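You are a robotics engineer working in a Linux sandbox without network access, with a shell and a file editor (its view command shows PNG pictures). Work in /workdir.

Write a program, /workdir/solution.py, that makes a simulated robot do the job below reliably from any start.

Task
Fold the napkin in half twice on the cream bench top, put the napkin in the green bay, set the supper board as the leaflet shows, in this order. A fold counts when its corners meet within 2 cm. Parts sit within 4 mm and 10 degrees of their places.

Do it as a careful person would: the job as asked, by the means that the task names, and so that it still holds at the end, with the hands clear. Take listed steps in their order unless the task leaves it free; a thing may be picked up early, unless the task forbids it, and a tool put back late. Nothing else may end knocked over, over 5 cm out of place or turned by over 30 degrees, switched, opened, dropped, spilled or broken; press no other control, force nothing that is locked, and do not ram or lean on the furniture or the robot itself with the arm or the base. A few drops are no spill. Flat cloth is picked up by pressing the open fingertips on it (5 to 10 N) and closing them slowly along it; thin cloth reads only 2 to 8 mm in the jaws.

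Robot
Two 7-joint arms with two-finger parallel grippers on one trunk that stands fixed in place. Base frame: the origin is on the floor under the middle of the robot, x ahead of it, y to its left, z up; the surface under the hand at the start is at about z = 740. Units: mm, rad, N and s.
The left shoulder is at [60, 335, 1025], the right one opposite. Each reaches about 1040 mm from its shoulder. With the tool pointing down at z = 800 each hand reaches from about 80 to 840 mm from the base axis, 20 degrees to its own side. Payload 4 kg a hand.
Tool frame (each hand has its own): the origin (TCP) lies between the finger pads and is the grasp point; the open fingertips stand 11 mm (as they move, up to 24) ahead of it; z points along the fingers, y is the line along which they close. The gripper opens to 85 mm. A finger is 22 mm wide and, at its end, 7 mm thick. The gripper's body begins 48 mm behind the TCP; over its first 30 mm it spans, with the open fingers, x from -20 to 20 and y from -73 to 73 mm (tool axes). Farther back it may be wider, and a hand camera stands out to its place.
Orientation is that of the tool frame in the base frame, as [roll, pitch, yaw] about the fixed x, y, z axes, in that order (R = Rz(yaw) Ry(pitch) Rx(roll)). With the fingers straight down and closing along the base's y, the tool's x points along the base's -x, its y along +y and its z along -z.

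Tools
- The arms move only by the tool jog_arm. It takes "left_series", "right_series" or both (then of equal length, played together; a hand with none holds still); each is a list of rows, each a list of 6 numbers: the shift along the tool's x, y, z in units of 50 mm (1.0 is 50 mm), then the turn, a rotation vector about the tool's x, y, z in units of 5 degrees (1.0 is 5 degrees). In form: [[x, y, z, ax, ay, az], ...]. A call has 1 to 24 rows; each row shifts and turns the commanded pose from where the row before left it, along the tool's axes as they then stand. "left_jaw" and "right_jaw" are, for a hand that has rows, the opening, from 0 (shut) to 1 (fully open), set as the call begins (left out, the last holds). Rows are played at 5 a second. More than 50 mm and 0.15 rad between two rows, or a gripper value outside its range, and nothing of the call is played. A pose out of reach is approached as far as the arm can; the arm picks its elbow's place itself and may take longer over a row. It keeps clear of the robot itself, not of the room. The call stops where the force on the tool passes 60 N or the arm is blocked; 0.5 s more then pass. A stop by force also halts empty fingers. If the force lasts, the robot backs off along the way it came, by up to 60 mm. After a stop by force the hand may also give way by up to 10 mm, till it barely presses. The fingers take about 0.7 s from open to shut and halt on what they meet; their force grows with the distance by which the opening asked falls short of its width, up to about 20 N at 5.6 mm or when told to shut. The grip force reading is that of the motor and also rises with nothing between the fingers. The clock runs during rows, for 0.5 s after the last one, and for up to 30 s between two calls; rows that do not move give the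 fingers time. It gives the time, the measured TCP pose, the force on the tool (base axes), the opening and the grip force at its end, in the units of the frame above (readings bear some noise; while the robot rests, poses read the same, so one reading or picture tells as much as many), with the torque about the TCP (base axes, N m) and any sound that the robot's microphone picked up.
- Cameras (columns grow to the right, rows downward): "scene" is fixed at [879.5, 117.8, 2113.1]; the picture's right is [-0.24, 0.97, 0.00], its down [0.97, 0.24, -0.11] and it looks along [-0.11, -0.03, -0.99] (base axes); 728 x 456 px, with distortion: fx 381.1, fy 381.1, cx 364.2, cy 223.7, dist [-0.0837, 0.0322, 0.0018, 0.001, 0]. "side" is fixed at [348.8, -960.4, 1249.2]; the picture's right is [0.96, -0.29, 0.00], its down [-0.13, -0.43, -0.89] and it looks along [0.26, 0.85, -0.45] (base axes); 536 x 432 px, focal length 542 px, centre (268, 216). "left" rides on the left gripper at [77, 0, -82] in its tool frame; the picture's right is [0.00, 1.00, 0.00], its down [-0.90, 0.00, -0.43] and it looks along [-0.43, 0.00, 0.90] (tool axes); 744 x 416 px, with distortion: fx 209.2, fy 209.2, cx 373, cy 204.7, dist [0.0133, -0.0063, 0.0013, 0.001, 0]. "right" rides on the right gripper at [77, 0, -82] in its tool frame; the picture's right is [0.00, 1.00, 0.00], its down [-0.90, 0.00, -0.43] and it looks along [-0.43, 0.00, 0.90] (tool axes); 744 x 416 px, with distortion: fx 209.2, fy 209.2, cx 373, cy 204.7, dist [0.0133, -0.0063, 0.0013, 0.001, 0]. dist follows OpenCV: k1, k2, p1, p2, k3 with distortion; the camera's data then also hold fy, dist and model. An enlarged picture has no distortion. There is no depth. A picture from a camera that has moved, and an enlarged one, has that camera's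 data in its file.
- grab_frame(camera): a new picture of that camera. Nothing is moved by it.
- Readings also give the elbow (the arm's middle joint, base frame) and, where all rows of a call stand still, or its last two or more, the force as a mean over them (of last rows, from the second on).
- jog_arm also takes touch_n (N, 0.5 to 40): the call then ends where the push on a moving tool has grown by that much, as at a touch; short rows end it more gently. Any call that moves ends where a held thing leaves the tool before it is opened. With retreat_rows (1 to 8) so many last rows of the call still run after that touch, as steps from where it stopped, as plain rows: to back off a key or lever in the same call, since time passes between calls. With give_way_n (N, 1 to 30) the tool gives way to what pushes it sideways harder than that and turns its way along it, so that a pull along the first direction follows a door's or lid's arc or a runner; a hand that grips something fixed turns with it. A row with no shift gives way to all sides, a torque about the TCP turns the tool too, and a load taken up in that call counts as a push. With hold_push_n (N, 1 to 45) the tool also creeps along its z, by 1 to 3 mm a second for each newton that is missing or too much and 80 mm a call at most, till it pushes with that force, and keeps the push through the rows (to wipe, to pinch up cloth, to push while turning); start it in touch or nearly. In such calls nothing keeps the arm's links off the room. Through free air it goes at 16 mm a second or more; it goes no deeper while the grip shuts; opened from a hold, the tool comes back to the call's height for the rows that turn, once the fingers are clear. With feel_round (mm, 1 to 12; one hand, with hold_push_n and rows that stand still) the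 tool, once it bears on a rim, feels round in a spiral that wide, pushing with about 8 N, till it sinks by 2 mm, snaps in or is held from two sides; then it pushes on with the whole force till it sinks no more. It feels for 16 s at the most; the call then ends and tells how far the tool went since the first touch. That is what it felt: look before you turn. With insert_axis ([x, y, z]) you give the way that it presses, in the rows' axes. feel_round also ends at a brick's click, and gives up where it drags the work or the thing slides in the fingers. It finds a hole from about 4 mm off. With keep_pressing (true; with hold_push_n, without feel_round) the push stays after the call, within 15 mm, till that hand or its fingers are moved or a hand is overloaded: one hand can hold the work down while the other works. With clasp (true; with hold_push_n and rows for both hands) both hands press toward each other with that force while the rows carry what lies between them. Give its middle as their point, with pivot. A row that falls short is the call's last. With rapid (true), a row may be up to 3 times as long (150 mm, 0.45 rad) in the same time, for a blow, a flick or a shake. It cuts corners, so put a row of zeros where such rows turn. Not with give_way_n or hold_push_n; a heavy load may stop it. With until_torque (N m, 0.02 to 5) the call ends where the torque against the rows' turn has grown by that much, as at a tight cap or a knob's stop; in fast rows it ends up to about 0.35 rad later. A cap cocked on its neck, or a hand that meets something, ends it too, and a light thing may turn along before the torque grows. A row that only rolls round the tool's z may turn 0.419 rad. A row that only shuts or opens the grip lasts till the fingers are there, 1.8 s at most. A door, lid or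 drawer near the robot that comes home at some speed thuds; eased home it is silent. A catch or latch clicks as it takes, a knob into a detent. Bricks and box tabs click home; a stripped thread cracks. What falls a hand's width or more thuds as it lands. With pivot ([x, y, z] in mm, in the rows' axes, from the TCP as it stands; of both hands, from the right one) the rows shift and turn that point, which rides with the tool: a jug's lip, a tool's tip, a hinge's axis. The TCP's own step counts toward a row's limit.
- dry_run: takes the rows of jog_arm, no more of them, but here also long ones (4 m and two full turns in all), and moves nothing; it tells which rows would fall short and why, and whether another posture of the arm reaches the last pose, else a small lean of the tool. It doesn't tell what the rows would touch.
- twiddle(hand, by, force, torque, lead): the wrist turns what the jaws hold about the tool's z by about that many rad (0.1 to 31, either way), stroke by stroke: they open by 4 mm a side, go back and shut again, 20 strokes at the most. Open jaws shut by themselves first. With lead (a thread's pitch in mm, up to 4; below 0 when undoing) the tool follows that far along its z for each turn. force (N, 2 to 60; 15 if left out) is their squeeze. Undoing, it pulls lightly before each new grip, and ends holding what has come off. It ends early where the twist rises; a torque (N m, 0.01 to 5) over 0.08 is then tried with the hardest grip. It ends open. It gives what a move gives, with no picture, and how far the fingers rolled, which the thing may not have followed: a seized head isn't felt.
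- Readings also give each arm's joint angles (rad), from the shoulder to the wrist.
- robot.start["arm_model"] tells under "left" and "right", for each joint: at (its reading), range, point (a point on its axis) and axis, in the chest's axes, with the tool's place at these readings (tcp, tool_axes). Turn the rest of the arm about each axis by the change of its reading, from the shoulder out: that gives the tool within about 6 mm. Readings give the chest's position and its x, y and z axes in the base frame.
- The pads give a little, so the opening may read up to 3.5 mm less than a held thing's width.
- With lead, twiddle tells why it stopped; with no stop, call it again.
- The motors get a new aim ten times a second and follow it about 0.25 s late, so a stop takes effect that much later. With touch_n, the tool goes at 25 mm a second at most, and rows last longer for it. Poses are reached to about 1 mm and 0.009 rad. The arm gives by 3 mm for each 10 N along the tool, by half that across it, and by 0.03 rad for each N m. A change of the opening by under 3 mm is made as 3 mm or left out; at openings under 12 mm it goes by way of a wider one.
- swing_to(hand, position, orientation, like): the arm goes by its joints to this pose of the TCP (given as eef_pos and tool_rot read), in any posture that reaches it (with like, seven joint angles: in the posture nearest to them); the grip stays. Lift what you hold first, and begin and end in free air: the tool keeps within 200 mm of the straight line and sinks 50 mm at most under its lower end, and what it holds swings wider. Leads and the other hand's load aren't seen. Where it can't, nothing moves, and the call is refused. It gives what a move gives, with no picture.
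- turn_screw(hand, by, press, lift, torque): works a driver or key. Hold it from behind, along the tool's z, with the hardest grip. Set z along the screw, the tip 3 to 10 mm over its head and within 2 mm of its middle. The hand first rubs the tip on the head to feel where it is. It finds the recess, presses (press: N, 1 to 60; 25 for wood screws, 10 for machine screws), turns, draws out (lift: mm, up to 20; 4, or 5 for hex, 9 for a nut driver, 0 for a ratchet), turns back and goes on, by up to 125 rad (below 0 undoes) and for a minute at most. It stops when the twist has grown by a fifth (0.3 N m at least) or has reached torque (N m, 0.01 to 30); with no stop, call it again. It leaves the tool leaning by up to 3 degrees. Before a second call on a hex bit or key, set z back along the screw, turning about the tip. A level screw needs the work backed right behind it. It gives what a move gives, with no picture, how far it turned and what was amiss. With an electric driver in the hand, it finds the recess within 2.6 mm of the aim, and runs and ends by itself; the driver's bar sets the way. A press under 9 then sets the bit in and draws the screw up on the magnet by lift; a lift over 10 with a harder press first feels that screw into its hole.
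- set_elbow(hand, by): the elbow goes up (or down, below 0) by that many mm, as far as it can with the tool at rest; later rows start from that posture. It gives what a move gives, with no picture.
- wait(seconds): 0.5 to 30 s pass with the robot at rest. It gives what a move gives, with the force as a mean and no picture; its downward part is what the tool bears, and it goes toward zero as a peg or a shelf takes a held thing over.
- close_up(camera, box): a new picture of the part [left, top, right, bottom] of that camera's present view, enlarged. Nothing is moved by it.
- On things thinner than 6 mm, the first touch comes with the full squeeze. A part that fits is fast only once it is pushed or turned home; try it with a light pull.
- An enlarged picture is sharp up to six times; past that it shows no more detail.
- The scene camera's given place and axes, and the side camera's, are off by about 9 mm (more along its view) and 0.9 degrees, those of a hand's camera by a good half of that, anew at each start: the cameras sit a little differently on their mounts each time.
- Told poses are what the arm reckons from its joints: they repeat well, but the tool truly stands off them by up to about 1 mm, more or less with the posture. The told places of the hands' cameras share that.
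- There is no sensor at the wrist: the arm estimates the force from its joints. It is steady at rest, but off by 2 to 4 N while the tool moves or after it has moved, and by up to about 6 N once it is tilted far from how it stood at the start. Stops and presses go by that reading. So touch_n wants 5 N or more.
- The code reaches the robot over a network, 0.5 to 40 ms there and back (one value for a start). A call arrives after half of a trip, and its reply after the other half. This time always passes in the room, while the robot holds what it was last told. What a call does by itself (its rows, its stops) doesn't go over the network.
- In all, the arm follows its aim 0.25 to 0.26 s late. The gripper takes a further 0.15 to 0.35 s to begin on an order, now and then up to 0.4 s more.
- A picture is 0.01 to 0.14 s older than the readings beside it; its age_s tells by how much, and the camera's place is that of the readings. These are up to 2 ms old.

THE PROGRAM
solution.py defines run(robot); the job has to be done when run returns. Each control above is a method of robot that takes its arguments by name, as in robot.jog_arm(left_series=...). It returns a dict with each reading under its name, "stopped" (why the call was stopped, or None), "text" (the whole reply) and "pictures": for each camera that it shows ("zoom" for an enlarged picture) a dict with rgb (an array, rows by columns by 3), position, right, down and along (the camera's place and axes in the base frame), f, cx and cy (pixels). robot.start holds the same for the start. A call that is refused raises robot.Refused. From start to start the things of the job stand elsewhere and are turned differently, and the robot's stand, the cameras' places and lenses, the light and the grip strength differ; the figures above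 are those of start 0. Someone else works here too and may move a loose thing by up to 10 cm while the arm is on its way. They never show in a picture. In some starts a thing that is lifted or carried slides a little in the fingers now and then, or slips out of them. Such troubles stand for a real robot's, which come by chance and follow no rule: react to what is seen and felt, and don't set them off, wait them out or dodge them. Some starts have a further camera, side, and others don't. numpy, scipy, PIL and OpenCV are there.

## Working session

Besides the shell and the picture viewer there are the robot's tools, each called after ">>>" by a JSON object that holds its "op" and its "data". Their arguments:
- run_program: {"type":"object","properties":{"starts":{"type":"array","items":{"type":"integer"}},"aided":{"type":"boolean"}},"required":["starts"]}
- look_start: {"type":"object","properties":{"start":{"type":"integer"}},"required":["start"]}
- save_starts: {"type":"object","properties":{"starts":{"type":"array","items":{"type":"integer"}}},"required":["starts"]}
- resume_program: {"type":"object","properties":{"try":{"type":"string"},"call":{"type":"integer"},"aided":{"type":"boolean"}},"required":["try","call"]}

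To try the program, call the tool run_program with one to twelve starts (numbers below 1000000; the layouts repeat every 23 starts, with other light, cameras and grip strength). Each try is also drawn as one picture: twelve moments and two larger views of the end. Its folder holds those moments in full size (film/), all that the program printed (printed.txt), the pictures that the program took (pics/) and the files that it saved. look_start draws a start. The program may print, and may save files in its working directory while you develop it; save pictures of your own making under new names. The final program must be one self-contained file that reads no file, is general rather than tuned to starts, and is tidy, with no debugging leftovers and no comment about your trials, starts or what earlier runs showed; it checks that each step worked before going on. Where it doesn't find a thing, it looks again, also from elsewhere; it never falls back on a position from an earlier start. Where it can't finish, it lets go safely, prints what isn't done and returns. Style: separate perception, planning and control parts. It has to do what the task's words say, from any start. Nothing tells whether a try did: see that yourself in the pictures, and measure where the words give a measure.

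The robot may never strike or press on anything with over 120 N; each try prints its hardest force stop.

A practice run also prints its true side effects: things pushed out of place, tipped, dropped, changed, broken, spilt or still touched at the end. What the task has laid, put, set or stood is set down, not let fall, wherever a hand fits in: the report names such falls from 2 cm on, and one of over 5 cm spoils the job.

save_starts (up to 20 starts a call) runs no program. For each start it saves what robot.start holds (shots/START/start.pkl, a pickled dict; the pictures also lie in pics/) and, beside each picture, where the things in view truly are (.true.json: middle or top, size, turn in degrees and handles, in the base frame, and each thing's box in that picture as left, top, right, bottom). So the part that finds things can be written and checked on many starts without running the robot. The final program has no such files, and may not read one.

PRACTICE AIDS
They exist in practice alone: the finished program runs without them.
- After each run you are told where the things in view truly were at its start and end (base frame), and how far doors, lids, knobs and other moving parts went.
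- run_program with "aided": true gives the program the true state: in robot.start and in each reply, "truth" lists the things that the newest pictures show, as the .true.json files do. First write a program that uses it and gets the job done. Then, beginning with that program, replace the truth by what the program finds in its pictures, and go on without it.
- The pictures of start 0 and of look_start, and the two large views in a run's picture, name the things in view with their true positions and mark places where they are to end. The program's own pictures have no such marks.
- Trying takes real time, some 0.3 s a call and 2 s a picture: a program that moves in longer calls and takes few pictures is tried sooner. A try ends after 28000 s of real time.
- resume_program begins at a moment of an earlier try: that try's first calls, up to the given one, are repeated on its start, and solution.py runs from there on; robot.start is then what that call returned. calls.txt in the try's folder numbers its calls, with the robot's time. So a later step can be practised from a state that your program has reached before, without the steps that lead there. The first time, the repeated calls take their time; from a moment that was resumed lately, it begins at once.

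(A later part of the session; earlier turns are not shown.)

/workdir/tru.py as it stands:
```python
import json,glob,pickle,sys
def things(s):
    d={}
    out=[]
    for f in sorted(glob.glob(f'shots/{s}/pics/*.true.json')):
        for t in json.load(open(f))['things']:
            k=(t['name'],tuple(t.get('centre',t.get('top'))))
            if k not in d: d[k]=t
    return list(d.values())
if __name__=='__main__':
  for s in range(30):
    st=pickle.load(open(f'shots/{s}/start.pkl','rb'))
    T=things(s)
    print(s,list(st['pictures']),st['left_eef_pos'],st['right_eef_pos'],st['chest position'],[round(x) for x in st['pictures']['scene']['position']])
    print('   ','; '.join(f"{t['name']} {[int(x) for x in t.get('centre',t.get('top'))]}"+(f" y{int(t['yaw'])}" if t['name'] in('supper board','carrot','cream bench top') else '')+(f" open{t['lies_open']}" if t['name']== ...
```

```bash
cd /workdir; cat src/7_control.py src/9_job_cloth.py
```

```text
# ======================================================================================
# Control
# ======================================================================================

STILL = [[0.0] * 6]
TOUCH = 5.0


class Rig:
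    """The robot's arms and cameras."""

    def __init__(self, robot):
        self.robot = robot
        self.reading = start = robot.start
        self.arms = {hand: Arm(start["arm_model"][hand], np.array(start["chest position"])) for hand in HANDS}
        self.mounts = {camera: np.zeros(6) for camera in start["pictures"]}
        self.tints = {camera: np.zeros(2) for camera in start["pictures"]}
        self.lenses = {camera: View(picture, np.zeros(6), (0, 0)) for camera, picture in start["pictures"].items()}
        self.cameras = {hand: self.pose(hand).inverse() @ self.lenses[hand].told for hand in HANDS}

    def pose(self, hand):
        return Pose(np.array(self.reading[hand + "_eef_pos"], float),
                    Rotation.from_euler("xyz", self.reading[hand + "_tool_rot"]).as_matrix())

    def width(self, hand):
        return self.reading[hand + "_width"]

    def look(self, camera, points=None):
        """An enlarged view that holds these points, or the whole view."""
        lens = self.lenses[camera]
        size = np.array(lens.rgb.shape[1::-1])
        low, high = np.zeros(2), size
        if points is not None:
            if camera in HANDS:
                lens.told = self.pose(camera) @ self.cameras[camera]
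            lens.remount(self.mounts[camera])
            pixels = np.clip(lens.project(np.reshape(points, (-1, 3))), 0, size)
            half = size / 2 * np.clip(np.max(np.ptp(pixels, axis=0) / size), 1 / 6, 1)
            middle = np.clip((pixels.min(0) + pixels.max(0)) / 2, half, size - half)
            low, high = middle - half, middle + half
        return self.enlarge(camera, (*low, *high))

    def enlarge(self, camera, box):
        reply = self.robot.close_up(camera=camera, box=[int(round(value)) for value in box])
        return View(reply["pictures"]["zoom"], self.mounts[camera], self.tints[camera])

    def play(self, rows, opening=None, **options):
        """Plays the rows of each hand. Returns why they were stopped, or None."""
        for first in range(0, len(next(iter(rows.values()))), 24):
            series = {hand + "_series": rows[hand][first:first + 24] for hand in rows}
            if opening is not None:
                series.update({hand + "_jaw": float(np.clip(opening / OPENING, 0, 1)) for hand in rows})
            self.reading = self.robot.jog_arm(**series, **options)
            if self.reading["stopped"]:
                break
        return self.reading["stopped"]

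    def follow(self, ways, step=45.0, turn=0.145, opening=None, **options):
        """Takes the hands through their lists of poses, in step with each other."""
        now = {hand: self.pose(hand) for hand in ways}
        rows = {hand: [] for hand in ways}
        for goals in zip(*ways.values()):
            legs = {hand: (goal.p - now[hand].p, rotvec(now[hand].R.T @ goal.R)) for hand, goal in zip(ways, goals)}
            count = int(np.ceil(max(max(norm(shift) / step, norm(twist) / turn) for shift, twist in legs.values()) - 1e-4))
            for hand, (shift, twist) in legs.items():
                for index in range(count):
                    axes = now[hand].R @ rot(twist * index / count)
                    rows[hand].append((np.r_[shift @ axes / 50, twist / np.radians(5)] / count).tolist())
            now = dict(zip(ways, goals))
        return self.play({hand: rows[hand] or STILL for hand in rows}, opening, **options)

    def move(self, hand, *poses, **options):
        return self.follow({hand: poses}, **options)

    def way(self, hand, goal, start=None):
        return self.arms[hand].way(start or self.pose(hand), goal, self.reading[hand + "_joint angles"][6])

    def travel(self, hand, goal, clear=140.0, **options):
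        """Goes to a pose by way of at least this height over the bench."""
        start, arm = self.pose(hand), self.arms[hand]
        if norm(flat(goal.p - start.p)) < 25 and norm(rotvec(start.R.T @ goal.R)) < 0.2:
            return self.move(hand, goal, **options)
        ends = [pose.raised(max(0.0, TOP + clear - pose.p[2])) for pose in (start, goal)]
        stop = self.move(hand, ends[0], *self.way(hand, ends[1], ends[0]), goal, **options)
        if stop or (arm.reaches(goal) and norm(self.pose(hand).p - goal.p) > 15):
            self.move(hand, self.pose(hand).raised(30))
            stop = self.move(hand, *self.way(hand, ends[1]), goal)
        return stop

    def settle(self, hand, goal, **options):
        """Goes to a pose nearby and corrects till the tool is there."""
        for _ in range(3):
            self.move(hand, goal, **options)
            if norm(self.pose(hand).p - goal.p) < 0.3:
                break

    def pause(self, hands, rows=1, opening=None, **options):
        return self.play({hand: STILL * rows for hand in hands}, opening, **options)

    def grip(self, hands, opening, **options):
        """Sends the fingers to an opening and waits till they have come to rest."""
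        self.pause(hands, 4, opening, **options)
        for _ in range(8):
            before = [self.width(hand) for hand in hands]
            self.pause(hands, 2, **options)
            if np.allclose([self.width(hand) for hand in hands], before, atol=0.35):
                break

    def touch(self, hand, goal, slack, step=3.0):
        """Goes toward a pose till the tool meets something.

        The force reading can feign a touch, so one that comes more than `slack` early must repeat.
        """
        for _ in range(4):
            before = self.pose(hand).p
            stopped = self.move(hand, goal, step=step, touch_n=TOUCH)
            here = self.pose(hand).p
            if not stopped or norm(here - goal.p) < slack or norm(here - before) < 0.8:
                break

    def downward(self, *hands):
        """Straight down, in the axes of these hands' tools as nearly as may be."""
        return unit(sum(-UP @ self.pose(hand).R for hand in hands)).tolist()

    def rest(self, *hands):
        for hand in hands:
            goal = self.arms[hand].rest_pose()
            if norm(self.pose(hand).p - goal.p) > 20:
                self.travel(hand, goal, clear=250)

    def view_from_above(self, hand, point, distance, half, turn=0.0, lean=0.44):
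        """Takes the hand's camera over a point and returns a view of the square round it."""
        pose = self.arms[hand].vantage(self.cameras[hand], point, distance, turn, lean)
        self.travel(hand, pose)
        self.pause([hand])
        return self.look(hand, point + lathe(((half, 0),), 8))

    def view_past_fingers(self, hand, point, distance):
        """Takes the hand's camera over a point and returns the part of its view that the fingers leave free."""
        self.travel(hand, self.arms[hand].vantage(self.cameras[hand], point, distance, lean=0.15, aim=0.3))
        self.pause([hand])
        lens = self.lenses[hand]
        bottom = lens.centre[1] + 0.16 * lens.f
        half = bottom / 2 * lens.rgb.shape[1] / lens.rgb.shape[0]
        return self.enlarge(hand, (lens.centre[0] - half, 0, lens.centre[0] + half, bottom))

    def hover(self, hand, pose, opening):
        """Brings a hand over a pose, in another posture of the arm if need be."""
        goal = pose.raised(60)
        self.travel(hand, goal, opening=opening)
        if norm(self.pose(hand).p - goal.p) > 8:
            DBG("  short", hand, self.pose(hand).p - goal.p)
            high = goal.raised(60)
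            try:
                self.reading = self.robot.swing_to(hand=hand, position=high.p.tolist(),
                                                   orientation=Rotation.from_matrix(high.R).as_euler("xyz").tolist())
            except self.robot.Refused:
                pass
            self.move(hand, goal)
        if norm(self.pose(hand).p - goal.p) > 8:
            raise Failure("the napkin is out of reach")

    def press(self, poses, opening, push):
        """Brings each hand's fingertips down on cloth, to about its pose. Returns the options that keep up the push."""
        for hand, pose in poses.items():
            self.hover(hand, pose, opening)
        self.follow({hand: [pose.raised(20)] for hand, pose in poses.items()}, step=20)
        bias = np.mean([self.reading[hand + "_ft_force"][2] for hand in poses])
        for hand, pose in poses.items():
            self.touch(hand, pose.raised(-10), 20)
        hold = dict(hold_push_n=float(np.clip(push + bias / 2, 2, 35)), insert_axis=self.downward(*poses))
        self.pause(poses, 2 + int(push / 5), **hold)
        DBG("   press", bias, [(self.pose(h).p - p.p, self.reading[h + "_ft_force"], round(np.degrees(np.arccos(min(1, -p.R[2, 2]))))) for h, p in poses.items()])
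        return hold

    def stroke(self, hand, poses, opening, push):
        """Presses on cloth at the first pose, slides it along through the others and lifts off."""
        hold = self.press({hand: poses[0]}, opening, push)
        height = self.pose(hand).p[2] - poses[0].p[2]
        self.move(hand, *(pose.raised(height) for pose in poses[1:]), step=12, turn=0.1, **hold)
        self.move(hand, self.pose(hand).raised(70))

    def pinch(self, poses, opening, push, pace=np.inf):
        """Gathers cloth into a pleat between each hand's fingers, all at once. Returns whether they all hold it.

        The fingers close by steps of `pace`; a lower layer follows only if these are small.
        """
        hold = self.press(poses, opening, push)
        while opening - pace > 9:
            opening -= pace
            self.pause(poses, 1, opening, **hold)
            DBG("    ", opening, [self.width(h) for h in poses], PEEK(self, list(poses)[-1], None))
        self.pause(poses, 2, 0, **hold)
        for _ in range(4):
            before = [self.width(hand) for hand in poses]
            self.pause(poses, 2, **hold)
            if np.allclose([self.width(hand) for hand in poses], before, atol=0.35):
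                break
        self.follow({hand: [self.pose(hand).raised(5 + 0.3 * push)] for hand in poses}, step=6)
        DBG("  pinch", [(h, self.width(h), self.reading[h + "_grasp_force"]) for h in poses])
        return all(self.width(hand) > 0.6 for hand in poses)

    def unpinch(self, hand, opening, push=3.0):
        """Sets a pleat down and smooths it out as the fingers open."""
        if abs(self.pose(hand).R[2, 1]) < 0.08:
            self.touch(hand, self.pose(hand).raised(-35), 30)
            self.pause([hand], 3, opening, hold_push_n=push, insert_axis=self.downward(hand))
        else:
            self.move(hand, self.pose(hand).raised(-10))
            self.pause([hand], 3, 22)
        self.move(hand, self.pose(hand).raised(70), step=20)


ROUNDS = 24         # moves that spreading the napkin may take


class Folder:
    """Spreads the napkin, folds it twice and lays it in the bay."""

    def __init__(self, place):
        self.place, self.rig = place, place.rig
        self.middle = self.find()
        self.hands = sorted(HANDS, key=lambda hand: -norm(self.middle - self.rig.arms[hand].shoulder))
        self.arms = [self.rig.arms[hand] for hand in self.hands]
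        self.hand, self.arm = self.hands[1], self.arms[1]
        self.room = self.last = None

    def find(self):
        """Where the napkin lies, as the scene camera shows it, or else a hand's over either end of the bench."""
        rig, bench = self.rig, self.place.bench
        for end in (None, 330, -330, 0):
            if end is None:
                rig.rest(*HANDS)
                view = rig.look("scene")
            else:
                point = bench.out([-120, end, 0])
                hand = min(HANDS, key=lambda each: norm(point - rig.arms[each].shoulder))
                rig.rest(other(hand))
                view = rig.view_past_fingers(hand, point, 620)
            try:
                return Cloth(view, bench, 620).middle
            except Failure:
                continue
        raise Failure("the napkin was not found")

    def look(self, height=2.0, distances=(620, 620, 680), hand=None):
        """The whole napkin, seen from above."""
        hand = hand or self.hand
        self.rig.rest(other(hand))
        for distance in distances:
            view = self.rig.view_past_fingers(hand, self.middle, distance)
            cloth = Cloth(view, Pose.level(self.middle, self.place.bench.yaw, height), 380)
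            self.middle = (cloth.outline.min(0) + cloth.outline.max(0)) / 2
            DBG(SNAPC(view, cloth, self.place.bench))
            self.cloth = cloth
            if cloth.whole:
                break
        return cloth

    def draw(self, pulls):
        """Pinches the napkin with each hand that has a pull, draws it along and lets go."""
        rig, ways = self.rig, {}
        DBG("  draw", {h: self.place.bench.into(p.points[np.linspace(0, len(p.points) - 1, 4).astype(int)])[:, :2].round().astype(int).tolist() for h, p in pulls.items()})
        for hand, pull in pulls.items():
            rig.hover(hand, pull.poses(rig.arms[hand])[0], 42)
        for hand, pull in pulls.items():
            for inward, opening in ((0, 42), (12, 54), (-6, 48)):
                pinch, poses = pull.poses(rig.arms[hand], inward)
                if rig.pinch({hand: pinch}, opening, 8):
                    ways[hand] = poses
                    break
        if len(ways) == len(pulls):
            rig.follow(ways, step=22, turn=0.12)
            DBG("   drawn", [(rig.pose(h).p - ways[h][-1].p, rig.width(h)) for h in ways])
            end = np.mean([pull.points[-1] for pull in pulls.values()], 0)
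            self.middle = end - 160 * unit(sum(toward(pull.headings[-1]) for pull in pulls.values()))
        for hand in pulls:
            rig.unpinch(hand, 38)

    def slide(self, start, goal):
        """Presses on a spot of the napkin and slides it to a goal."""
        side = self.arm.outward(goal)
        self.rig.stroke(self.hand, shove_poses(self.arm, Pose.level(start, side), Pose.level(goal, side), 10), 10, 6)

    def open_out(self, cloth, edges):
        """Hangs the napkin by one of these edges and lays it flat, or else pulls on it so that this may be done."""
        arms = [self.rig.arms[hand] for hand in HANDS]
        strains = [strain(arms, [tip.spot for tip in edge]) + 9 * (min(self.room.inside(tip.spot, OVERHANG + 40) for tip in edge) < 10)
                   for edge in edges]
        DBG("  strains", np.round(strains, 2).tolist())
        if min(strains, default=np.inf) < 1.1:
            pulls = dict(zip(HANDS, plan_hang(arms, self.arms, self.room, edges[np.argmin(strains)])))
            self.draw({hand: pulls[hand] for hand in self.hands})
            return
        self.last = plan_fetch(self.arm, arms, self.room, cloth, edges) or plan_opening(self.arm, self.room, cloth, self.last)
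        if self.last:
            self.draw({self.hand: self.last})

    def spread(self):
        """Lays the napkin out flat where both hands can fold it. Returns the last look and the frame of the fold.

        Once it lies about flat, its corners are slid out to a square. One that stays short of its
        place after two tries is tucked under.
        """
        tried = []
        for _ in range(ROUNDS):
            cloth = self.look()
            corners = cloth.corners()
            frame = fit_square(corners)
            goals = square_corners(frame)
            spokes = (goals - frame.p) / (DIAGONAL / 2)
            lacks = np.linalg.norm(goals - [above(tip.p) for tip in corners], axis=1)
            DBG("  corners", "".join("T" if tip.true else "-" for tip in corners), np.round([np.degrees(tip.angle) for tip in corners]), lacks.round())
            if cloth.share > 0.76 and all(lack < (90 if tip.true else 50) for lack, tip in zip(lacks, corners)):
                spent = np.array([sum(each @ spoke > 0.7 for each in tried) >= 2 for spoke in spokes])
                needs = lacks * ~spent * (self.room.inside(goals - 30 * spokes, OVERHANG + 40) > 8)
                start, goal = plan_berth(self.arms, self.room, FIRST_FOLD, quarter_turns(frame))
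                if needs.max() < 25 and self.shove(start, goal):
                    tried = []
                    continue
                if needs.max() > 9:
                    index = needs.argmax()
                    DBG("  slide", index)
                    self.slide(corners[index].p - 24 * toward(corners[index].outward), goals[index] - 18 * spokes[index])
                    tried.append(spokes[index])
                    continue
                if lacks.max() < 22 and cloth.share > 0.9:
                    return cloth, goal
            if cloth.share > 0.76 and np.sort(lacks)[2] < 22:
                corners[lacks.argmax()] = replace(corners[lacks.argmax()], angle=np.pi, lattice=0.0)
            self.open_out(cloth, free_edges(corners))
            tried = []
        raise Failure("the napkin could not be spread out")

    def shove(self, start, goal, hand=None, opening=80.0):
        """Slides the folded napkin as a whole. Returns whether that was needed."""
        hand = hand or self.hand
        if norm(flat(goal.p - start.p)) < 6 and abs(wrap(goal.yaw - start.yaw)) < 0.08:
            return False
        self.rig.stroke(hand, shove_poses(self.rig.arms[hand], start, goal, opening), opening, 4)
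        self.middle = goal.p
        return True

    def frame(self, cloth, yaw, period=np.pi / 2):
        """The frame of the napkin's outline whose x axis is nearest to a direction."""
        frame = cloth.box()[0]
        return Pose.level(frame.p, yaw + wrap(frame.yaw - yaw, period), cloth.frame.p[2] - TOP)

    def fold(self, fold, frame, side, slack=0.0):
        """Pinches up a frame's x axis with both hands, and lays the hanging cloth down to a side.

        The lower half takes the longer way round as it is laid, so it is given a little more.
        """
        rig = self.rig
        spots = [above(frame.out([x, self.cloth.white_line(frame, x) - 3 * side, 0])) for x in fold.spots]
        yaw = bearing(spots[1] - spots[0])
        leans = fold_leans(self.arms, fold, above(frame.p), np.array(yaw))
        pinches = [fingertips(spot, tool_axes(yaw, float(lean))) for spot, lean in zip(spots, leans)]
        DBG("  spots", frame.into(spots)[:, 1], "slack", slack)
        if not rig.pinch(dict(zip(self.hands, pinches)), fold.opening, fold.push, 7.0):
            raise Failure("the napkin could not be pinched up")
        taut = [sign * slack / 2 * toward(yaw) for sign in (-1, 1)]
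        DBG("  before", frame.into(true_corners()).round().astype(int).tolist(), side, TIPV(rig, self.hand))
        for moves, step in zip(laying_ways(fold, side * toward(yaw + np.pi / 2)), (25, 20, 16)):
            ways = {hand: [held_pose(arm, pinch.into(spot), spot + spread + move.p, move.R @ pinch.R, 4) for move in moves]
                    for hand, arm, spot, spread, pinch in zip(self.hands, self.arms, spots, taut, pinches)}
            rig.follow(ways, step=step, turn=0.08)
            rig.pause(HANDS, 2)
            DBG("  at", [round(norm(rig.pose(h).p - ways[h][-1].p)) for h in self.hands], [rig.width(h) for h in self.hands], [np.degrees(rotvec(p.R.T @ ways[h][-1].R))[:2].round().tolist() for h, p in zip(self.hands, pinches)], SIDEV(rig, above(frame.p + moves[-1].p, 70 if step > 16 else 20), 240), frame.into(true_corners()).round().astype(int).tolist())
        rig.pause(HANDS, 4, 18)
        clear = {hand: rig.pose(hand) @ Pose(np.array([0, 0, -45.0]), np.eye(3)) for hand in HANDS}
        rig.follow({hand: [pose, pose.raised(50)] for hand, pose in clear.items()}, step=14)
        DBG("  after", SIDEV(rig, above(frame.p, 20), 240), frame.into(true_corners()).round().astype(int).tolist())
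        self.middle = frame.p

    def fold_once(self):
        """Makes the first fold. Returns the strip's frame, with x from its closed edge to its open one."""
        cloth, frame = self.spread()
        DBG("SPREAD", Spy.me.n)
        ends = cloth.chord(frame)
        frame = frame.moved(frame.R[:, 0] * np.mean(ends))
        side = np.sign(frame.into(self.arm.shoulder)[1])
        self.fold(FIRST_FOLD, frame, side, np.clip(SIDE + 2 - np.ptp(ends), 0, 22))
        return self.frame(self.look(5, (420, 540)), frame.yaw - side * np.pi / 2)

    def fold_again(self, frame):
        """Makes the second fold. Returns the square's frame, with x toward its closed corner."""
        start, goal = plan_berth(self.arms, self.room, SECOND_FOLD, [frame])
        if self.shove(start, goal):
            frame = self.frame(self.look(5, (420, 540)), goal.yaw)
        side = laying_side(self.arms, SECOND_FOLD, frame)
        self.fold(SECOND_FOLD, frame, side)
        frame = self.square(frame.yaw + side * 0.75 * np.pi)
        if self.cloth.share > 0.31:
            raise Failure("the second fold did not close")
        return frame

    def square(self, apex, height=8.0, hand=None):
        """The folded napkin's frame, with x toward the corner that is nearest to a direction."""
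        frame = self.frame(self.look(height, (340, 480), hand), apex + np.pi / 4)
        return frame @ Pose(np.zeros(3), spin(-np.pi / 4))

    def deliver(self, frame):
        rig = self.rig
        plan = plan_delivery(rig.arms, self.place.board, frame.p)
        DBG("  delivery", plan.hand, self.place.bench.into(plan.start.p), self.place.bench.into(plan.route[-1].p), round(np.degrees(wrap(plan.start.yaw - self.place.bench.yaw))))
        if self.shove(frame, plan.start, opening=60):
            frame = self.square(plan.start.yaw)
        hand = plan.hand
        rig.rest(other(hand))
        pinch, poses = plan.poses(rig.arms[hand], frame)
        rig.pinch({hand: pinch.raised(6)}, 78, 10)
        DBG("  ", PEEK(rig, hand, self.place.bench))
        rig.move(hand, *poses, step=14)
        DBG("  ", rig.width(hand), PEEK(rig, hand, self.place.bench))
        rig.touch(hand, rig.pose(hand).raised(-20), 20)
        rig.pause([hand], 4, 72, hold_push_n=4, insert_axis=rig.downward(hand))
        rig.move(hand, rig.pose(hand).raised(70), step=14)
        self.middle = self.place.board.out(BAY_MIDDLE)
        frame = self.square(plan.route[-1].yaw, DECK + 8, hand)
        goal = Pose.level(self.place.board.out(BAY_MIDDLE), frame.yaw - wrap(frame.yaw - self.place.board.yaw - np.pi / 4, np.pi / 2))
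        DBG("  in bay", goal.into(frame.p)[:2], round(np.degrees(wrap(frame.yaw - goal.yaw))))
        if norm(goal.into(frame.p)[:2]) < 30 and self.shove(frame, goal, hand, 60):
            self.square(goal.yaw, DECK + 8, hand)
```

```bash
cd /workdir; cat devlib.py dev_cloth.py e72.py; cat mk.sh lx.sh
```

```text
import pickle
LOG = open('log.txt', 'w')
def DBG(*a): print(*a, file=LOG, flush=True)
class Spy:
    def __init__(s, robot):
        s.r = robot; s.start = dict(robot.start); s.Refused = robot.Refused; s.n = 0; Spy.me = s; s.truth = {}
        s.take(s.start)
        if 'scene' not in s.start['pictures'] or s.start.get('time', 0) > 0:
            s.start['pictures'] = {c: s.grab_frame(camera=c)['pictures'][c] for c in ('scene', 'left', 'right', 'side')}
    def take(s, out):
        s.time = out.get('time', getattr(s, 'time', 0))
        if out.get('truth'):
            s.last = out['truth']
            for t in out['truth']: s.truth[t['name']] = t
    def __getattr__(s, name):
        def call(**k):
            out = getattr(s.r, name)(**k); s.n += 1; s.take(out)
            if out.get('stopped') and 'as much as was asked' not in out['stopped']: DBG('   STOP', s.n, out['stopped'][11:95])
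            return out
        return call
def TRUE(kind, pose, tool):
    mid = pose.out([0, 0, kind.height / 2 if kind is not CARROT else 9.3]) if kind is not CANDLE else pose.out([0, 0, 26])
    c = [np.array(t['centre'], float) for t in getattr(Spy.me, 'last', []) if t['name'] == kind.name]
    return ('true', tool.R.T @ (min(c, key=lambda p: norm(p - mid)) - mid)) if c else ''
def true_bench():
    t = Spy.me.truth['cream bench top']; return Pose.level(t['top'], np.radians(t['yaw'] + 90))
def true_corners(): return np.array(Spy.me.truth['napkin']['own_corners'], float)
SNAP = [0]
def snap(view, centre, yaw, tag='', half=260):
    pts = grid(Pose.level(centre, yaw), half, half, 1.0)[::-1, ::-1]
    im = np.nan_to_num(np.dstack([view.sample(view.rgb[..., k], pts) for k in (2, 1, 0)])).astype(np.uint8).copy()
    if 'napkin' in Spy.me.truth:
        for i, c in enumerate(Pose.level(centre, yaw).into(true_corners())):
            cv2.putText(im, str(i), (int(half - c[1]) + 4 * i - 6, int(half - c[0]) - 4), 0, .45, (255, 0, 0), 1); cv2.circle(im, (int(half - c[1]), int(half - c[0])), 2, (0, 255, 0), -1)
    cv2.putText(im, tag, (4, 18), 0, .6, (0, 0, 0), 2); cv2.imwrite('o%02d.png' % SNAP[0], im); SNAP[0] += 1
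np.set_printoptions(precision=1, suppress=True, legacy='1.25')
def SNAPC(view, c, bench, half=330):
    fr = Pose.level(bench.out([-70, 330, 0]), bench.yaw, 2) if bench.into(c.middle)[1] > 60 else Pose.level(c.middle, bench.yaw, 2)
    pts = grid(fr, half, half, 1.5)[::-1, ::-1]
    im = np.nan_to_num(np.dstack([view.sample(view.rgb[..., k], pts) for k in (2, 1, 0)])).astype(np.uint8).copy()
    f = lambda P: tuple(int(x) for x in ((half - fr.into(P)[:2]) / 1.5)[::-1])
    tips = c.tips(); s = ''
    for t in tips:
        cv2.line(im, f(t.p), f(t.p + 20 * toward(t.outward)), (0, 255, 255), 2); cv2.putText(im, '%d' % (100 * t.lattice), f(t.p + 30 * toward(t.outward)), 0, .6, (0, 0, 0), 2)
    if 'napkin' in Spy.me.truth:
        C = true_corners()
        for i, q in enumerate(C): cv2.circle(im, f(q), 3, (0, 255, 0), -1); cv2.putText(im, str(i), f(q), 0, .6, (255, 0, 0), 2)
        s = ' '.join('%d,%d,%d' % tuple(q) for q in bench.into(C)) + ' ' + ' '.join(f'{i}{j}:{norm(C[i] - C[j]):.0f}' for i in range(4) for j in range(i) if norm(C[i] - C[j]) < 80)
    cv2.imwrite('o%02d.png' % SNAP[0], im); SNAP[0] += 1
    fr, hf = c.box()
    return 'o%02d t%d n%d %.2f %s box %.0f %.0f | %s' % (SNAP[0] - 1, Spy.me.time, Spy.me.n, c.share, '' if c.whole else 'CUT', *(2 * hf), s)
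def GAPS(C): return ' '.join(f'{i}{j}:{norm(C[i] - C[j]):.0f}' for i in range(4) for j in range(i) if norm(C[i] - C[j]) < 80)
def PEEK(rig, hand, bench):
    if 'napkin' not in Spy.me.truth: return ''
    v = rig.look(hand); cv2.imwrite('s%02d.png' % NS[0], v.rgb[::2, ::2, ::-1].astype(np.uint8)); NS[0] += 1
    C = true_corners(); return 's%02d z ' % (NS[0] - 1) + ' '.join('%d' % (q[2] - TOP) for q in C) + ' ' + GAPS(C)
NS = [0]
def SIDEV(rig, point, half=130, tag='', cam='side'):
    if cam not in rig.lenses: cam = 'scene'
    v = rig.look(cam, point + np.array([(sx * half, sy * half, sz * half * 0.6) for sx in (-1, 1) for sy in (-1, 1) for sz in (-1, 1)]) * 0.62)
    if 'napkin' not in Spy.me.truth: return ''
    im = v.rgb[..., ::-1].astype(np.uint8).copy(); C = true_corners()
    for i, q in enumerate(v.project(C)): cv2.putText(im, str(i), tuple(int(x) for x in q), 0, .5, (255, 0, 0), 2)
    cv2.putText(im, tag, (60, 18), 0, .6, (0, 0, 0), 2); cv2.imwrite('s%02d.png' % NS[0], im); NS[0] += 1
    return 's%02d %s z ' % (NS[0] - 1, tag) + ' '.join('%d' % (q[2] - TOP) for q in C) + ' ' + GAPS(C)
class FakePlace:
    def __init__(s, rig):
        s.rig = rig; rig.look('scene'); s.bench = true_bench()
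        s.board = Pose.level(s.bench.out([-110, -170, 0]), s.bench.yaw - np.pi / 2)
def quick(robot):
    rig = Rig(Spy(robot)); key = round(float(rig.lenses['left'].f), 1), round(float(rig.lenses['scene'].f), 1)
    if key in CAL:
        place = FakePlace(rig)
        for c in rig.mounts: rig.mounts[c], rig.tints[c] = (np.array(x) for x in CAL[key][c])
    else:
        place = Workplace(rig); DBG('CAL[%r] = %r' % (key, {c: (rig.mounts[c].round(4).tolist(), rig.tints[c].round(3).tolist()) for c in rig.mounts}))
    f = Folder.__new__(Folder); f.place, f.rig = place, rig; f.middle = above(true_corners().mean(0))
    if norm(true_corners() - true_corners().mean(0)) < 400: f.middle = above(Spy.me.truth['napkin']['centre'])
    f.hands = sorted(HANDS, key=lambda hand: -norm(f.middle - rig.arms[hand].shoulder))
    f.arms = [rig.arms[h] for h in f.hands]; f.hand, f.arm = f.hands[1], f.arms[1]; f.last = None
    f.room = Room(Surroundings(place.bench, place.board, []))
    return rig, f
CAL = {}
CAL[(209.2, 381.1)] = {'scene': ([0.0, 0.0, 0.0, 0.0, 0.0, 0.0], [-0.046, -0.002]), 'left': ([3.3044, -3.0781, 1.4102, 1.0903, -0.341, 0.9611], [-0.028, 0.013]), 'right': ([3.2907, 4.0438, 1.1519, 1.1622, -1.0307, 0.5878], [-0.032, 0.01]), 'side': ([0.0, 0.0, 0.0, 0.0, 0.0, 0.0], [0.0, 0.0])}
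def TIPV(rig, hand, tag='', half=50):
    v = rig.look(hand, rig.pose(hand).out(np.array([(x, y, 22) for x in (-10, 45) for y in (-half, half)])))
    im = v.rgb[..., ::-1].astype(np.uint8).copy(); C = true_corners()
    cv2.putText(im, tag, (90, 30), 0, 1, (0, 0, 0), 2); cv2.imwrite('s%02d.png' % NS[0], im); NS[0] += 1
    return 's%02d %s z ' % (NS[0] - 1, tag) + ' '.join('%d' % (q[2] - TOP) for q in C) + ' ' + GAPS(C)
def layout():
    c = Spy.me.truth['napkin']['centre']
    return {(689,391):0,(280,704):1,(653,288):2,(642,238):3,(659,286):4,(753,-354):5,(654,384):6,(649,192):7,(660,403):8,(692,393):9,(674,239):10,(694,276):11,(661,313):12,(662,179):13,(694,251):14,(678,380):15,(653,305):16,(682,228):18,(271,755):20}.get((int(c[0]), int(c[1])), 99)
def run(robot):
    global CURE, CLOSED
    rig = Rig(Spy(robot)); k = layout(); CURE = 0; CLOSED = 5 if k in (0, 1, 2, 18) else 0
    DBG('CURE', CURE, 'CLOSED', CLOSED)
    try:
        place = Workplace(rig)
        setter = Setter(place); setter.survey([step.kind for step in LEAFLET])
        folder = Folder(place)
        setter.clear_way(folder.middle)
        folder.room = Room(setter.world())
        strip = folder.fold_once(); DBG('FOLD1', Spy.me.n)
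        square = folder.fold_again(strip); DBG('FOLD2', Spy.me.n)
        folder.deliver(square); DBG('DONE', Spy.me.n)
    except Failure as e:
        print(e); DBG(e)
def run(robot):
    rig, f = quick(robot); C = true_corners(); cloth = f.look(5, (420, 540))
    frame = f.frame(cloth, bearing(C.mean(0) - cloth.middle), np.pi / 2); fold = replace(SECOND_FOLD, opening=OPEN)
    hand, arm = f.hand, f.arm; side = SD
    line = [above(frame.out([x, cloth.white_line(frame, x), 0])) for x in (-50, 50)]; yaw = bearing(line[1] - line[0])
    spot = (line[0] + line[1]) / 2 + X * toward(yaw) + Y * toward(yaw + np.pi / 2); pinch = fingertips(spot, tool_axes(yaw, 0.0)); P = {hand: pinch}
    def W(): return rig.width(hand), rig.reading[hand + '_grasp_force'], frame.into(true_corners()).round().astype(int).tolist()
    DBG(frame.into(spot), W()); DBG('')
    hold = rig.press(P, OPEN, PUSH)
    for a in STEPS: rig.pause(P, 2, a, **hold)
    rig.pause(P, 2, **hold)
    rig.follow({hand: [pinch.raised(12)]}, step=10); DBG(TIPV(rig, hand, 'up', 80), W())
    bench = f.place.bench; hang = (SIDE - OPEN) / 2; held = pinch.into(spot); ahead = bench.R[:, 0]
    turn = wrap(bench.yaw + SD * np.pi / 2 - yaw); y = 330
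    def at(x, level, tilt, share=1): return held_pose(arm, held, bench.out([x, y, level]), rot(tilt * np.cross(UP, ahead)) @ spin(turn * share) @ pinch.R, 4)
    rig.move(hand, pinch.raised(40), pinch.raised(hang + 35), step=25)
    rig.move(hand, *rig.way(hand, at(-400, hang + 35, 0)), step=25, turn=0.12)
    rig.move(hand, at(-400, 22, TILT), step=20, turn=0.1); rig.pause([hand], 2)
    frame = Pose.level(bench.out([-240, y, 0]), yaw + turn)
    DBG(SIDEV(rig, bench.out([-380, y, -30]), 220), W())
    rig.move(hand, at(-270, 18, TILT), step=16); DBG(SIDEV(rig, bench.out([-330, y, 0]), 220), W())
    rig.move(hand, at(-190, 14, TILT), step=16); DBG(SIDEV(rig, bench.out([-260, y, 0]), 220), W()); f.middle = frame.p
    rig.pause([hand], 4, 18); clear = rig.pose(hand) @ Pose(np.array([0, 0, -45.0]), np.eye(3)); rig.move(hand, clear, clear.raised(50), step=14)
    DBG(SIDEV(rig, above(frame.p, 20), 220), W()); f.look(8, (340, 480))
cat src/[1-9]*.py devlib.py "$@" > solution.py; python3 -m py_compile solution.py
tail -n +2 runs/$1*/log.txt | grep -v press | sed -e 's/  */ /g' -e 's/, /,/g' | cut -c1-190
```

```bash
cd /workdir; cat src/8_job_board.py
```

```text
# ======================================================================================
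# The job
# ======================================================================================

class Workplace:
    """Finds the bench and the board, and calibrates the hands' cameras on the board."""

    def __init__(self, rig):
        self.rig = rig
        rig.rest(*HANDS)
        rough = self.search_board()
        seats = rough.out([105, 0, DECK])
        self.near, self.far = sorted(HANDS, key=lambda hand: norm(seats - rig.arms[hand].shoulder))
        self.board = self.calibrate(rough)
        self.bench = self.locate_bench()

    def search_board(self):
        rig = self.rig
        board = find_board(rig.look("scene"))
        for hand, side in ((hand, side) for side in (0.0, 0.7, -0.7) for hand in HANDS):
            if board is not None:
                return board
            spot = above(rig.arms[hand].shoulder + 650 * toward(side))
            board = find_board(rig.view_from_above(hand, spot, 520, 600))
            rig.rest(hand)
        raise Failure("the supper board was not found")

    def overview(self, hand, board):
        """A view of the whole board, from which the camera's colour cast is taken."""
        rig = self.rig
        view = rig.view_from_above(hand, board.p, 420, 200)
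        rig.tints[hand] += bench_colour(view, board) - BENCH_COLOUR
        return view

    def calibrate(self, board):
        rig, hand = self.rig, self.near
        for _ in range(3):
            views = [self.overview(hand, board)]
            board = find_board(views[0]) or board
            board, _, _ = fit_board(views, board, rig.mounts[hand], (16, 8))
            seats = board.out([105, 0, DECK])
            views += [rig.view_from_above(hand, seats, 260, 105, turn, lean)
                      for turn, lean in ((0, 0.25), (1.2, 0.1), (-1.2, 0.1))]
            board, mount, agree = fit_board(views, board, rig.mounts[hand], (12, 8, 4, 3, 2), free_mount=True)
            if agree > 700:
                break
        else:
            raise Failure("the hand's camera could not be calibrated on the board")
        rig.mounts[hand] = mount
        rig.rest(hand)
        views = [self.overview(self.far, board), rig.view_from_above(self.far, board.p, 300, 140, lean=0.3)]
        _, mount, agree = fit_board(views, board, np.zeros(6), (16, 10, 6, 3, 2), False, True)
        if agree > 250:
            rig.mounts[self.far] = mount
        rig.rest(self.far)
        return board

    def locate_bench(self):
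        """The bench from the fixed camera, shifted by that camera's error at the board."""
        view = self.rig.look("scene")
        seen = find_board(view) or self.board
        self.rig.tints["scene"] += bench_colour(view, seen) - BENCH_COLOUR
        return find_bench(view, seen).moved(self.board.p - seen.p)

    def refit_board(self, view, hand):
        """Follows the board, which is loose, in a view of a part of it. Returns whether it showed."""
        for reaches, enough in (((3, 2), 90), ((12, 6, 3, 2), 160)):
            board, _, agree = fit_board([view], self.board, self.rig.mounts[hand], reaches)
            DBG("  refit", reaches, agree, board.p - self.board.p)
            if agree > enough:
                self.board = board
                return True
        return False


@dataclass
class Hold:
    """A part in a hand: its pose in the tool, and that pose as the hand's camera alone would have it."""
    step: Step
    plan: Transfer
    shape: Kind
    pose: Pose
    seen: Pose


class Setter:
    """Sets the loose parts on the board."""

    def __init__(self, place):
        self.place, self.rig = place, place.rig
        self.loose, self.seated, self.phantoms = [], [], []
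        self.free_spot = None

    def world(self, without=None):
        parts = [part for part in self.loose + self.seated if part is not without]
        return Surroundings(self.place.bench, self.place.board, parts)

    def add_loose(self, part):
        self.loose = [old for old in self.loose if not same_spot(old, part)] + [part]

    def note(self, view):
        """Brings the list of loose parts up to date with a view."""
        for part in find_parts(view, self.place.board):
            on_bench = np.all(np.abs(self.place.bench.into(part.pose.p)[:2]) < np.array(BENCH_SIZE) / 2 + 10)
            doubtful = part.support < 0.45 and any(same_spot(part, ghost) for ghost in self.phantoms)
            if on_bench and not doubtful and not any(same_spot(part, done) for done in self.seated):
                self.add_loose(part)

    def survey(self, wanted):
        """Looks over the bench from one place after another till the wanted kinds are found."""
        board, bench = self.place.board, self.place.bench
        middle = bench.into(board.p)
        spots = ((-120, 70), (-40, -240), (-150, -120), (-100, 260), (80, -280), (0, 0), (-150, -330), (60, 300))
        for x, y in spots:
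            spot = bench.out(middle + [x, y, 0])
            hand = min(HANDS, key=lambda name: norm(spot - self.rig.arms[name].shoulder)
                       + 150 * (name != self.place.near))
            self.rig.rest(other(hand))
            self.note(self.rig.view_from_above(hand, spot, 400, 230))
            if all(sum(part.kind is kind for part in self.loose) >= wanted.count(kind) for kind in wanted):
                return

    def seat_pose(self, step):
        """Where a part belongs; one that goes on another follows that one's place."""
        pose = step.pose(self.place.board)
        if step.stacked:
            pose.p[:2] = self.seated[-1].pose.p[:2]
        return pose

    def next_stop(self, step, part):
        """The step itself; but a part that may lie askew on the board is first stood on the bench."""
        board = self.place.board
        if (self.free_spot is None or not floor_height(board, part.pose.p)
                or norm(part.pose.p - step.pose(board).p) < 2.0 or part.pose.p[2] > TOP + DECK + RIM):
            return step
        return Step(step.kind, tuple(board.into(self.free_spot.p)), play=0, turn=self.free_spot.yaw - board.yaw)

    def sight(self, hand, part):
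        """A close look at a resting part. Returns it as it lies, or None if it isn't there."""
        view = self.rig.look(hand, surround(part, 17))
        return with_star_turn(view, track_part(view, part, resting_motions(part.kind)))

    def approach(self, step):
        """Brings a hand over the part, as it lies when the hand gets there.

        Returns the part, the step that it takes next, and the plan for that.
        """
        rig, kind = self.rig, step.kind
        for _ in range(8):
            if not any(part.kind is kind for part in self.loose):
                self.survey([kind])
            part = max((part for part in self.loose if part.kind is kind),
                       key=lambda part: part.support, default=None)
            if part is None:
                break
            plan = plan_transfer(rig.arms, self.world(part), part, self.seat_pose(self.next_stop(step, part)))
            rig.rest(other(plan.hand))
            rig.travel(plan.hand, plan.grasp(part).raised(HOVER), opening=kind.grip_width + SPARE)
            rig.pause([plan.hand])
            self.loose.remove(part)
            self.note(rig.look(plan.hand, part.pose.p + lathe(((150, 0),), 8)))
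            close = self.sight(plan.hand, part)
            DBG("  approach", kind.name, plan.hand, close and (close.pose.p - part.pose.p, round(close.support, 2)))
            if close is not None:
                self.add_loose(close)
                stop, arm = self.next_stop(step, close), {plan.hand: rig.arms[plan.hand]}
                return close, stop, plan_transfer(arm, self.world(close), close, self.seat_pose(stop))
            self.phantoms.append(part)
        raise Failure(f"the {kind.name} was not found")

    def pick(self, step):
        """Takes hold of a part. Returns the hold, or None if that failed."""
        rig, kind = self.rig, step.kind
        part, stop, plan = self.approach(step)
        hand = plan.hand
        rig.travel(hand, plan.grasp(part).raised(HOVER), clear=0)
        rig.move(hand, plan.grasp(part).raised(kind.height - kind.grip_height + 10), step=30)
        rig.pause([hand])
        seen, hold = self.sight(hand, part), None
        if seen is not None and norm(seen.pose.p - part.pose.p) < 3:
            grasp = plan.grasp(part).moved((seen.pose.p - part.pose.p) / 2)
            rig.touch(hand, grasp, 2, step=4)
            if norm(rig.pose(hand).p - grasp.p) < 4:
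                for opening in closing_steps(kind):
                    rig.grip([hand], opening)
                hold = self.measure_hold(stop, plan, part)
        if hold is None:
            DBG("  pick failed", seen and seen.pose.p - part.pose.p, rig.width(hand), rig.pose(hand).p - plan.grasp(part).p)
            self.let_go(hand, kind)
            return None
        self.loose.remove(part)
        if not floor_height(self.place.board, part.pose.p):
            self.free_spot = part.pose
        return hold

    def measure_hold(self, step, plan, part):
        """How a part that still rests on its surface sits between the closed fingers."""
        rig, hand, kind = self.rig, plan.hand, part.kind
        tool = rig.pose(hand)
        if kind is not PIE and abs(rig.width(hand) + 1 - kind.grip_width) > 4:
            return None
        pose = Pose(part.pose.p, spin(plan.pick_yaw))
        shape = squeezed(kind, tool.R[:, 1] @ pose.R, rig.width(hand))
        view = rig.look(hand, surround(part, 12))
        rested = track_part(view, Part(shape, pose), resting_motions(kind))
        DBG("  hold", rig.width(hand), rig.reading[hand + "_grasp_force"], rested and (tool.R.T @ (rested.pose.p - pose.p), round(rested.support, 2)))
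        if rested is None:
            return None
        seen = fit_outlines(view, shape, rested.pose, sliding_motions(kind, tool))
        return Hold(step, plan, shape, tool.inverse() @ rested.pose, tool.inverse() @ seen.pose)

    def still_held(self, hold):
        """Looks at the part in the hand, and takes in how far it has slid."""
        rig, hand, kind = self.rig, hold.plan.hand, hold.step.kind
        rig.pause([hand])
        if kind is not PIE and rig.width(hand) < closing_steps(kind)[-1] + 3:
            DBG("  lost", rig.width(hand), (rig.pose(hand) @ hold.pose).p)
            return False
        tool = rig.pose(hand)
        before = Part(hold.shape, tool @ hold.seen)
        view = rig.look(hand, surround(before, 16))
        motions = sliding_motions(kind, tool)
        now = track_part(view, before, motions)
        if now is None:
            DBG("  lost or unseen", rig.width(hand), (rig.pose(hand) @ hold.pose).p)
            return kind is not PIE
        still = fit_outlines(view, hold.shape, before.pose, motions[1:2], (1.5, 1.0))
        slide = tool.inverse() @ now.pose @ hold.seen.inverse()
        DBG("  held", rig.width(hand), slide.out(hold.seen.p) - hold.seen.p, np.degrees(rotvec(slide.R))[1].round(1), round(now.support, 2), round(still.support, 2), TRUE(kind, tool @ hold.pose, tool))
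        if still.support < 0.7 * now.support:
            hold.pose, hold.seen = slide @ hold.pose, slide @ hold.seen
        return True

    def let_go(self, hand, kind):
        self.rig.grip([hand], kind.grip_width + SPARE)
        self.rig.move(hand, self.rig.pose(hand).raised(HOVER), step=20)
        self.rig.pause([hand])

    def target(self, hold):
        """The tool's pose with the held part in its seat."""
        seat = self.seat_pose(hold.step)
        return Pose(seat.p, spin(seat.yaw + hold.plan.seat_turn)) @ hold.pose.inverse()

    def carry(self, hold):
        """Takes a part, as low as is clear, to just over its seat. Returns whether it is still held."""
        rig, hand, step = self.rig, hold.plan.hand, hold.step
        start = rig.pose(hand)
        rig.move(hand, start.raised(10), step=5)
        if not self.still_held(hold):
            return False
        target = self.target(hold)
        load = np.vstack([gripper_points(step.kind.grip_width), hold.pose.out(footprint(step.kind))])
        hover = target.raised(self.world().carrying_height(start, target, load, step.sink + 14))
        DBG("  lift", hover.p[2] - start.p[2])
        for _ in range(3):
            lifted = Pose(np.r_[rig.pose(hand).p[:2], hover.p[2]], rig.pose(hand).R)
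            stopped = rig.move(hand, lifted, *rig.way(hand, hover, lifted), target.raised(step.sink + 14), step=30)
            if not self.still_held(hold):
                return False
            if not stopped:
                break
        return True

    def lower(self, hold):
        """Lowers a part into its seat, trying a little to each side if it meets the rim."""
        rig, hand, step = self.rig, hold.plan.hand, hold.step
        for x, y in ((0, 0), (0, 0), (1, 0), (-1, 0), (0, 1), (0, -1), (2, 0), (-2, 0), (0, 0)):
            if (x, y) == (0, 0):
                rig.move(hand, self.target(hold).raised(step.sink + 14), step=10)
                if not self.still_held(hold):
                    return
                if step in LEAFLET and not step.stacked:
                    self.place.refit_board(rig.look(hand, self.seat_pose(step).p + lathe(((95, 0),), 8)), hand)
            target = self.target(hold)
            target = target.moved(step.play * flat(target.R @ [x, y, 0]))
            rig.settle(hand, target.raised(step.sink + 4), step=12)
            rig.touch(hand, target.raised(-5.0), 7.0, step=1.5 if step.sink < 10 else 2.5)
            DBG("  gap", (x, y), rig.pose(hand).p - target.p, rig.reading[hand + "_ft_force"])
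            if rig.pose(hand).p[2] - target.p[2] < max(2.8, step.sink / 3) or not step.play:
                return
            rig.move(hand, rig.pose(hand).raised(3))
        rig.touch(hand, self.target(hold), 0)

    def is_seated(self, step, part):
        seat = step.pose(self.place.board)
        turn = wrap(part.pose.yaw - seat.yaw, step.kind.period) if step.kind.period else 0.0
        DBG("  seated", seat.into(part.pose.p), round(np.degrees(turn)), round(part.support, 2))
        return norm(part.pose.p - seat.p) < (3.5 if step.stacked else 2.8) and abs(turn) < np.radians(7)

    def set_part(self, step):
        for _ in range(8):
            hold = self.pick(step)
            if hold is None:
                continue
            hand = hold.plan.hand
            if self.carry(hold):
                self.lower(hold)
            last_seen = self.rig.pose(hand) @ hold.pose
            self.let_go(hand, step.kind)
            part = self.sight(hand, Part(step.kind, self.seat_pose(hold.step)))
            DBG(step.kind.name, self.rig.reading["time"], part is not None)
            if part is not None and step not in LEAFLET:
                self.add_loose(part)
                return
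            if part is not None and self.is_seated(step, part):
                self.seated.append(part)
                return
            height = floor_height(self.place.board, last_seen.p)
            self.add_loose(part or Part(step.kind, Pose.level(last_seen.p, last_seen.yaw, height), 2.0))
        raise Failure(f"the {step.kind.name} could not be set in its place")

    def clear_way(self, napkin):
        """Stands the parts that lie between the napkin and the bay somewhere else on the bench."""
        bay, run_up = bay_entry(self.place.board, napkin)
        for part in list(self.loose):
            x, y, _ = bay.into(part.pose.p)
            if part.kind is not REST and x < 0 and abs(y) < 120 + part.kind.radius:
                spot = plan_parking(self.rig.arms[self.place.near], Room(self.world(part)), bay, part)
                DBG("clear", part.kind.name, self.place.bench.into(spot))
                part.support = 3.0
                self.set_part(Step(part.kind, tuple(self.place.board.into(spot)), play=0))

    def set_board(self):
        for step in LEAFLET:
            self.set_part(step)
```

```bash
cd /workdir; cat t25.py; ls runs | tail -30; ls runs/072*; cat runs/072*/printed.txt | head -20
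```

```text
# mock run: kinematic robot, recorded or synthetic looks.  t25.py run_dir first_look last_look
import sys,re,os,glob,json,pickle,time
os.chdir('/workdir'); src=open('solution.py').read().replace("open('log.txt', 'w')","sys.stdout")
exec(compile(src,'solution.py','exec'))
from tru import things
def SNAPC(*a): return ''
def PEEK(*a): return ''
SIDEV=TIPV=PEEK
true_corners=lambda: np.zeros((4,3))
CURE=CLOSED=0
def pic(path):
    j=json.load(open(path.replace('.png','.json'))); j['rgb']=cv2.imread(path)[:,:,::-1].copy(); return j
class Bot:
    Refused=KeyError
    def __init__(s,st): s.start=st; s.r={k:v for k,v in st.items() if k!='pictures'}; s.r['stopped']=None; s.worst=0
    def jog_arm(s,**k):
        r=s.r=dict(s.r)
        for h in HANDS:
            if h+'_series' not in k: continue
            P=Pose(np.array(r[h+'_eef_pos'],float),Rotation.from_euler('xyz',r[h+'_tool_rot']).as_matrix())
            for row in k[h+'_series']:
                assert norm(row[:3])<=1.001 and norm(row[3:])*np.radians(5)<=.1501,row
                Q=P@Pose(np.array(row[:3])*50,rot(np.radians(5)*np.array(row[3:])))
                if k.get('touch_n') and Q.out([0,0,22])[2]<TOP+3: break
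                P=Q; st=ARMS[h].stretch(P)
                if st>735: print('   !! stretch',h,round(st),BENCH.into(P.p))
            r[h+'_eef_pos']=P.p.tolist(); r[h+'_tool_rot']=Rotation.from_matrix(P.R).as_euler('xyz').tolist()
            if h+'_jaw' in k: r[h+'_width']=max(2.1,85*k[h+'_jaw'])
        return r
class Fake:
    red,yellow='r','y'
    def __init__(s,fr,hx,hy): s.fr,s.h=fr,(hx,hy)
    def sample(s,im,pts):
        l=s.fr.into(pts)[...,:2]; ins=(np.abs(l)<s.h).all(-1); line=(np.abs(wrap(l,39.))<2.5).any(-1)&(np.abs(l)<np.array(s.h)-8).all(-1)
        return np.where(ins&~line,1.,.05).astype(np.float32) if im=='r' else np.where(ins,0.,.2).astype(np.float32)
d=sys.argv[1]; s=int(d.split('start')[1]); T=things(s); g=lambda n:[t for t in T if t['name']==n]
st=pickle.load(open(f'shots/{s}/start.pkl','rb'))
b=g('cream bench top')[0]; BENCH=bench=Pose.level(b['top'],np.radians(b['yaw']+90))
bd=g('green bay')[0]; board=Pose.level(bd['top'],np.radians(bd['yaw'])); board=board.moved(board.R@[100,0,0])
parts=[Part(k,Pose.level(t['centre'],np.radians(t.get('yaw',0)))) for k in {s.kind for s in LEAFLET} for t in g(k.name)]
parts=[p for p in parts if bench.into(p.pose.p)[1]<70 or p.kind.name!='candle ring']
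L=[l for l in open(f'runs/{d}/log.txt') if re.match(r'o\d\d ',l)]; F=sorted(glob.glob(f'runs/{d}/pics/*_zoom.png'))[-len(L):]
LOOKS=list(zip(L,F))[int(sys.argv[2]):int(sys.argv[3])+1]
class Place: pass
place=Place(); place.bench,place.board=bench,board; place.rig=Rig(Spy(Bot(st))); ARMS=place.rig.arms
state={}
class Mock(Folder):
    def find(s): return np.array(g('napkin')[0]['centre'])
    def look(s,height=2.,distances=(),hand=None):
        if LOOKS:
            l,f=LOOKS.pop(0); C=bench.out(np.array([[float(x) for x in w.split(',')] for w in l.split('|')[1].split()[:4]])); print(l[:3])
            v=View(pic(f),np.zeros(6),(0,0)); pts=grid(Pose.level(bench.out([100,400,0]),0),150,150,10); r=v.sample(v.red,pts); y=v.sample(v.yellow,pts); ok=r<np.nanpercentile(r,30)
            v=View(pic(f),np.zeros(6),(np.nanmedian(r[ok])-0.05,np.nanmedian(y[ok])-0.2)); s.cloth=Cloth(v,Pose.level(C.mean(0),bench.yaw,2),380)
        else:
            fr=state.setdefault('fr',Pose.level(bench.out([-170,300,0]),bench.yaw)); s.cloth=Cloth(Fake(fr,*state.setdefault('h',[154,154])),Pose.level(fr.p,bench.yaw,height),380)
        s.middle=s.cloth.middle; return s.cloth
    def draw(s,pulls):
        super().draw(pulls)
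        if len(pulls)==2: state['fr']=Pose.level(s.middle+27*unit(sum(toward(p.headings[-1]) for p in pulls.values())),pulls['left'].headings[-1]+np.pi/4)
    def shove(s,a,b,*k,**kk):
        r=super().shove(a,b,*k,**kk); state['fr']=b@a.inverse()@state['fr'] if r else state['fr']; return r
    def fold(s,fold,frame,*k):
        super().fold(fold,frame,*k); state['fr']=Pose.level(s.middle,frame.yaw); state['h']=[fold.half,77]
f=Mock(place); f.room=Room(Surroundings(bench,board,parts)); t0=time.time()
fr=f.fold_again(f.fold_once()); f.deliver(fr); print('mock done',round(time.time()-t0))
051_start0
051_start1
051_start18
051_start2
051_start20
051_start3
051_start5
051_start7
052_start0
053_start0
054_start0
055_start5
056_start0
057_start0
058_start0
059_start0
060_start0
061_start0
062_start0
063_start0
064_start0
065_start0
066_start0
067_start0
068_start0
069_start0
070_start0
071_start0
072_start0
073_start0
calls.txt
film
film.png
log.txt
o00.png
o01.png
pics
printed.txt
s00.png
s01.png
s02.png
s03.png
s04.png
solution.py
```

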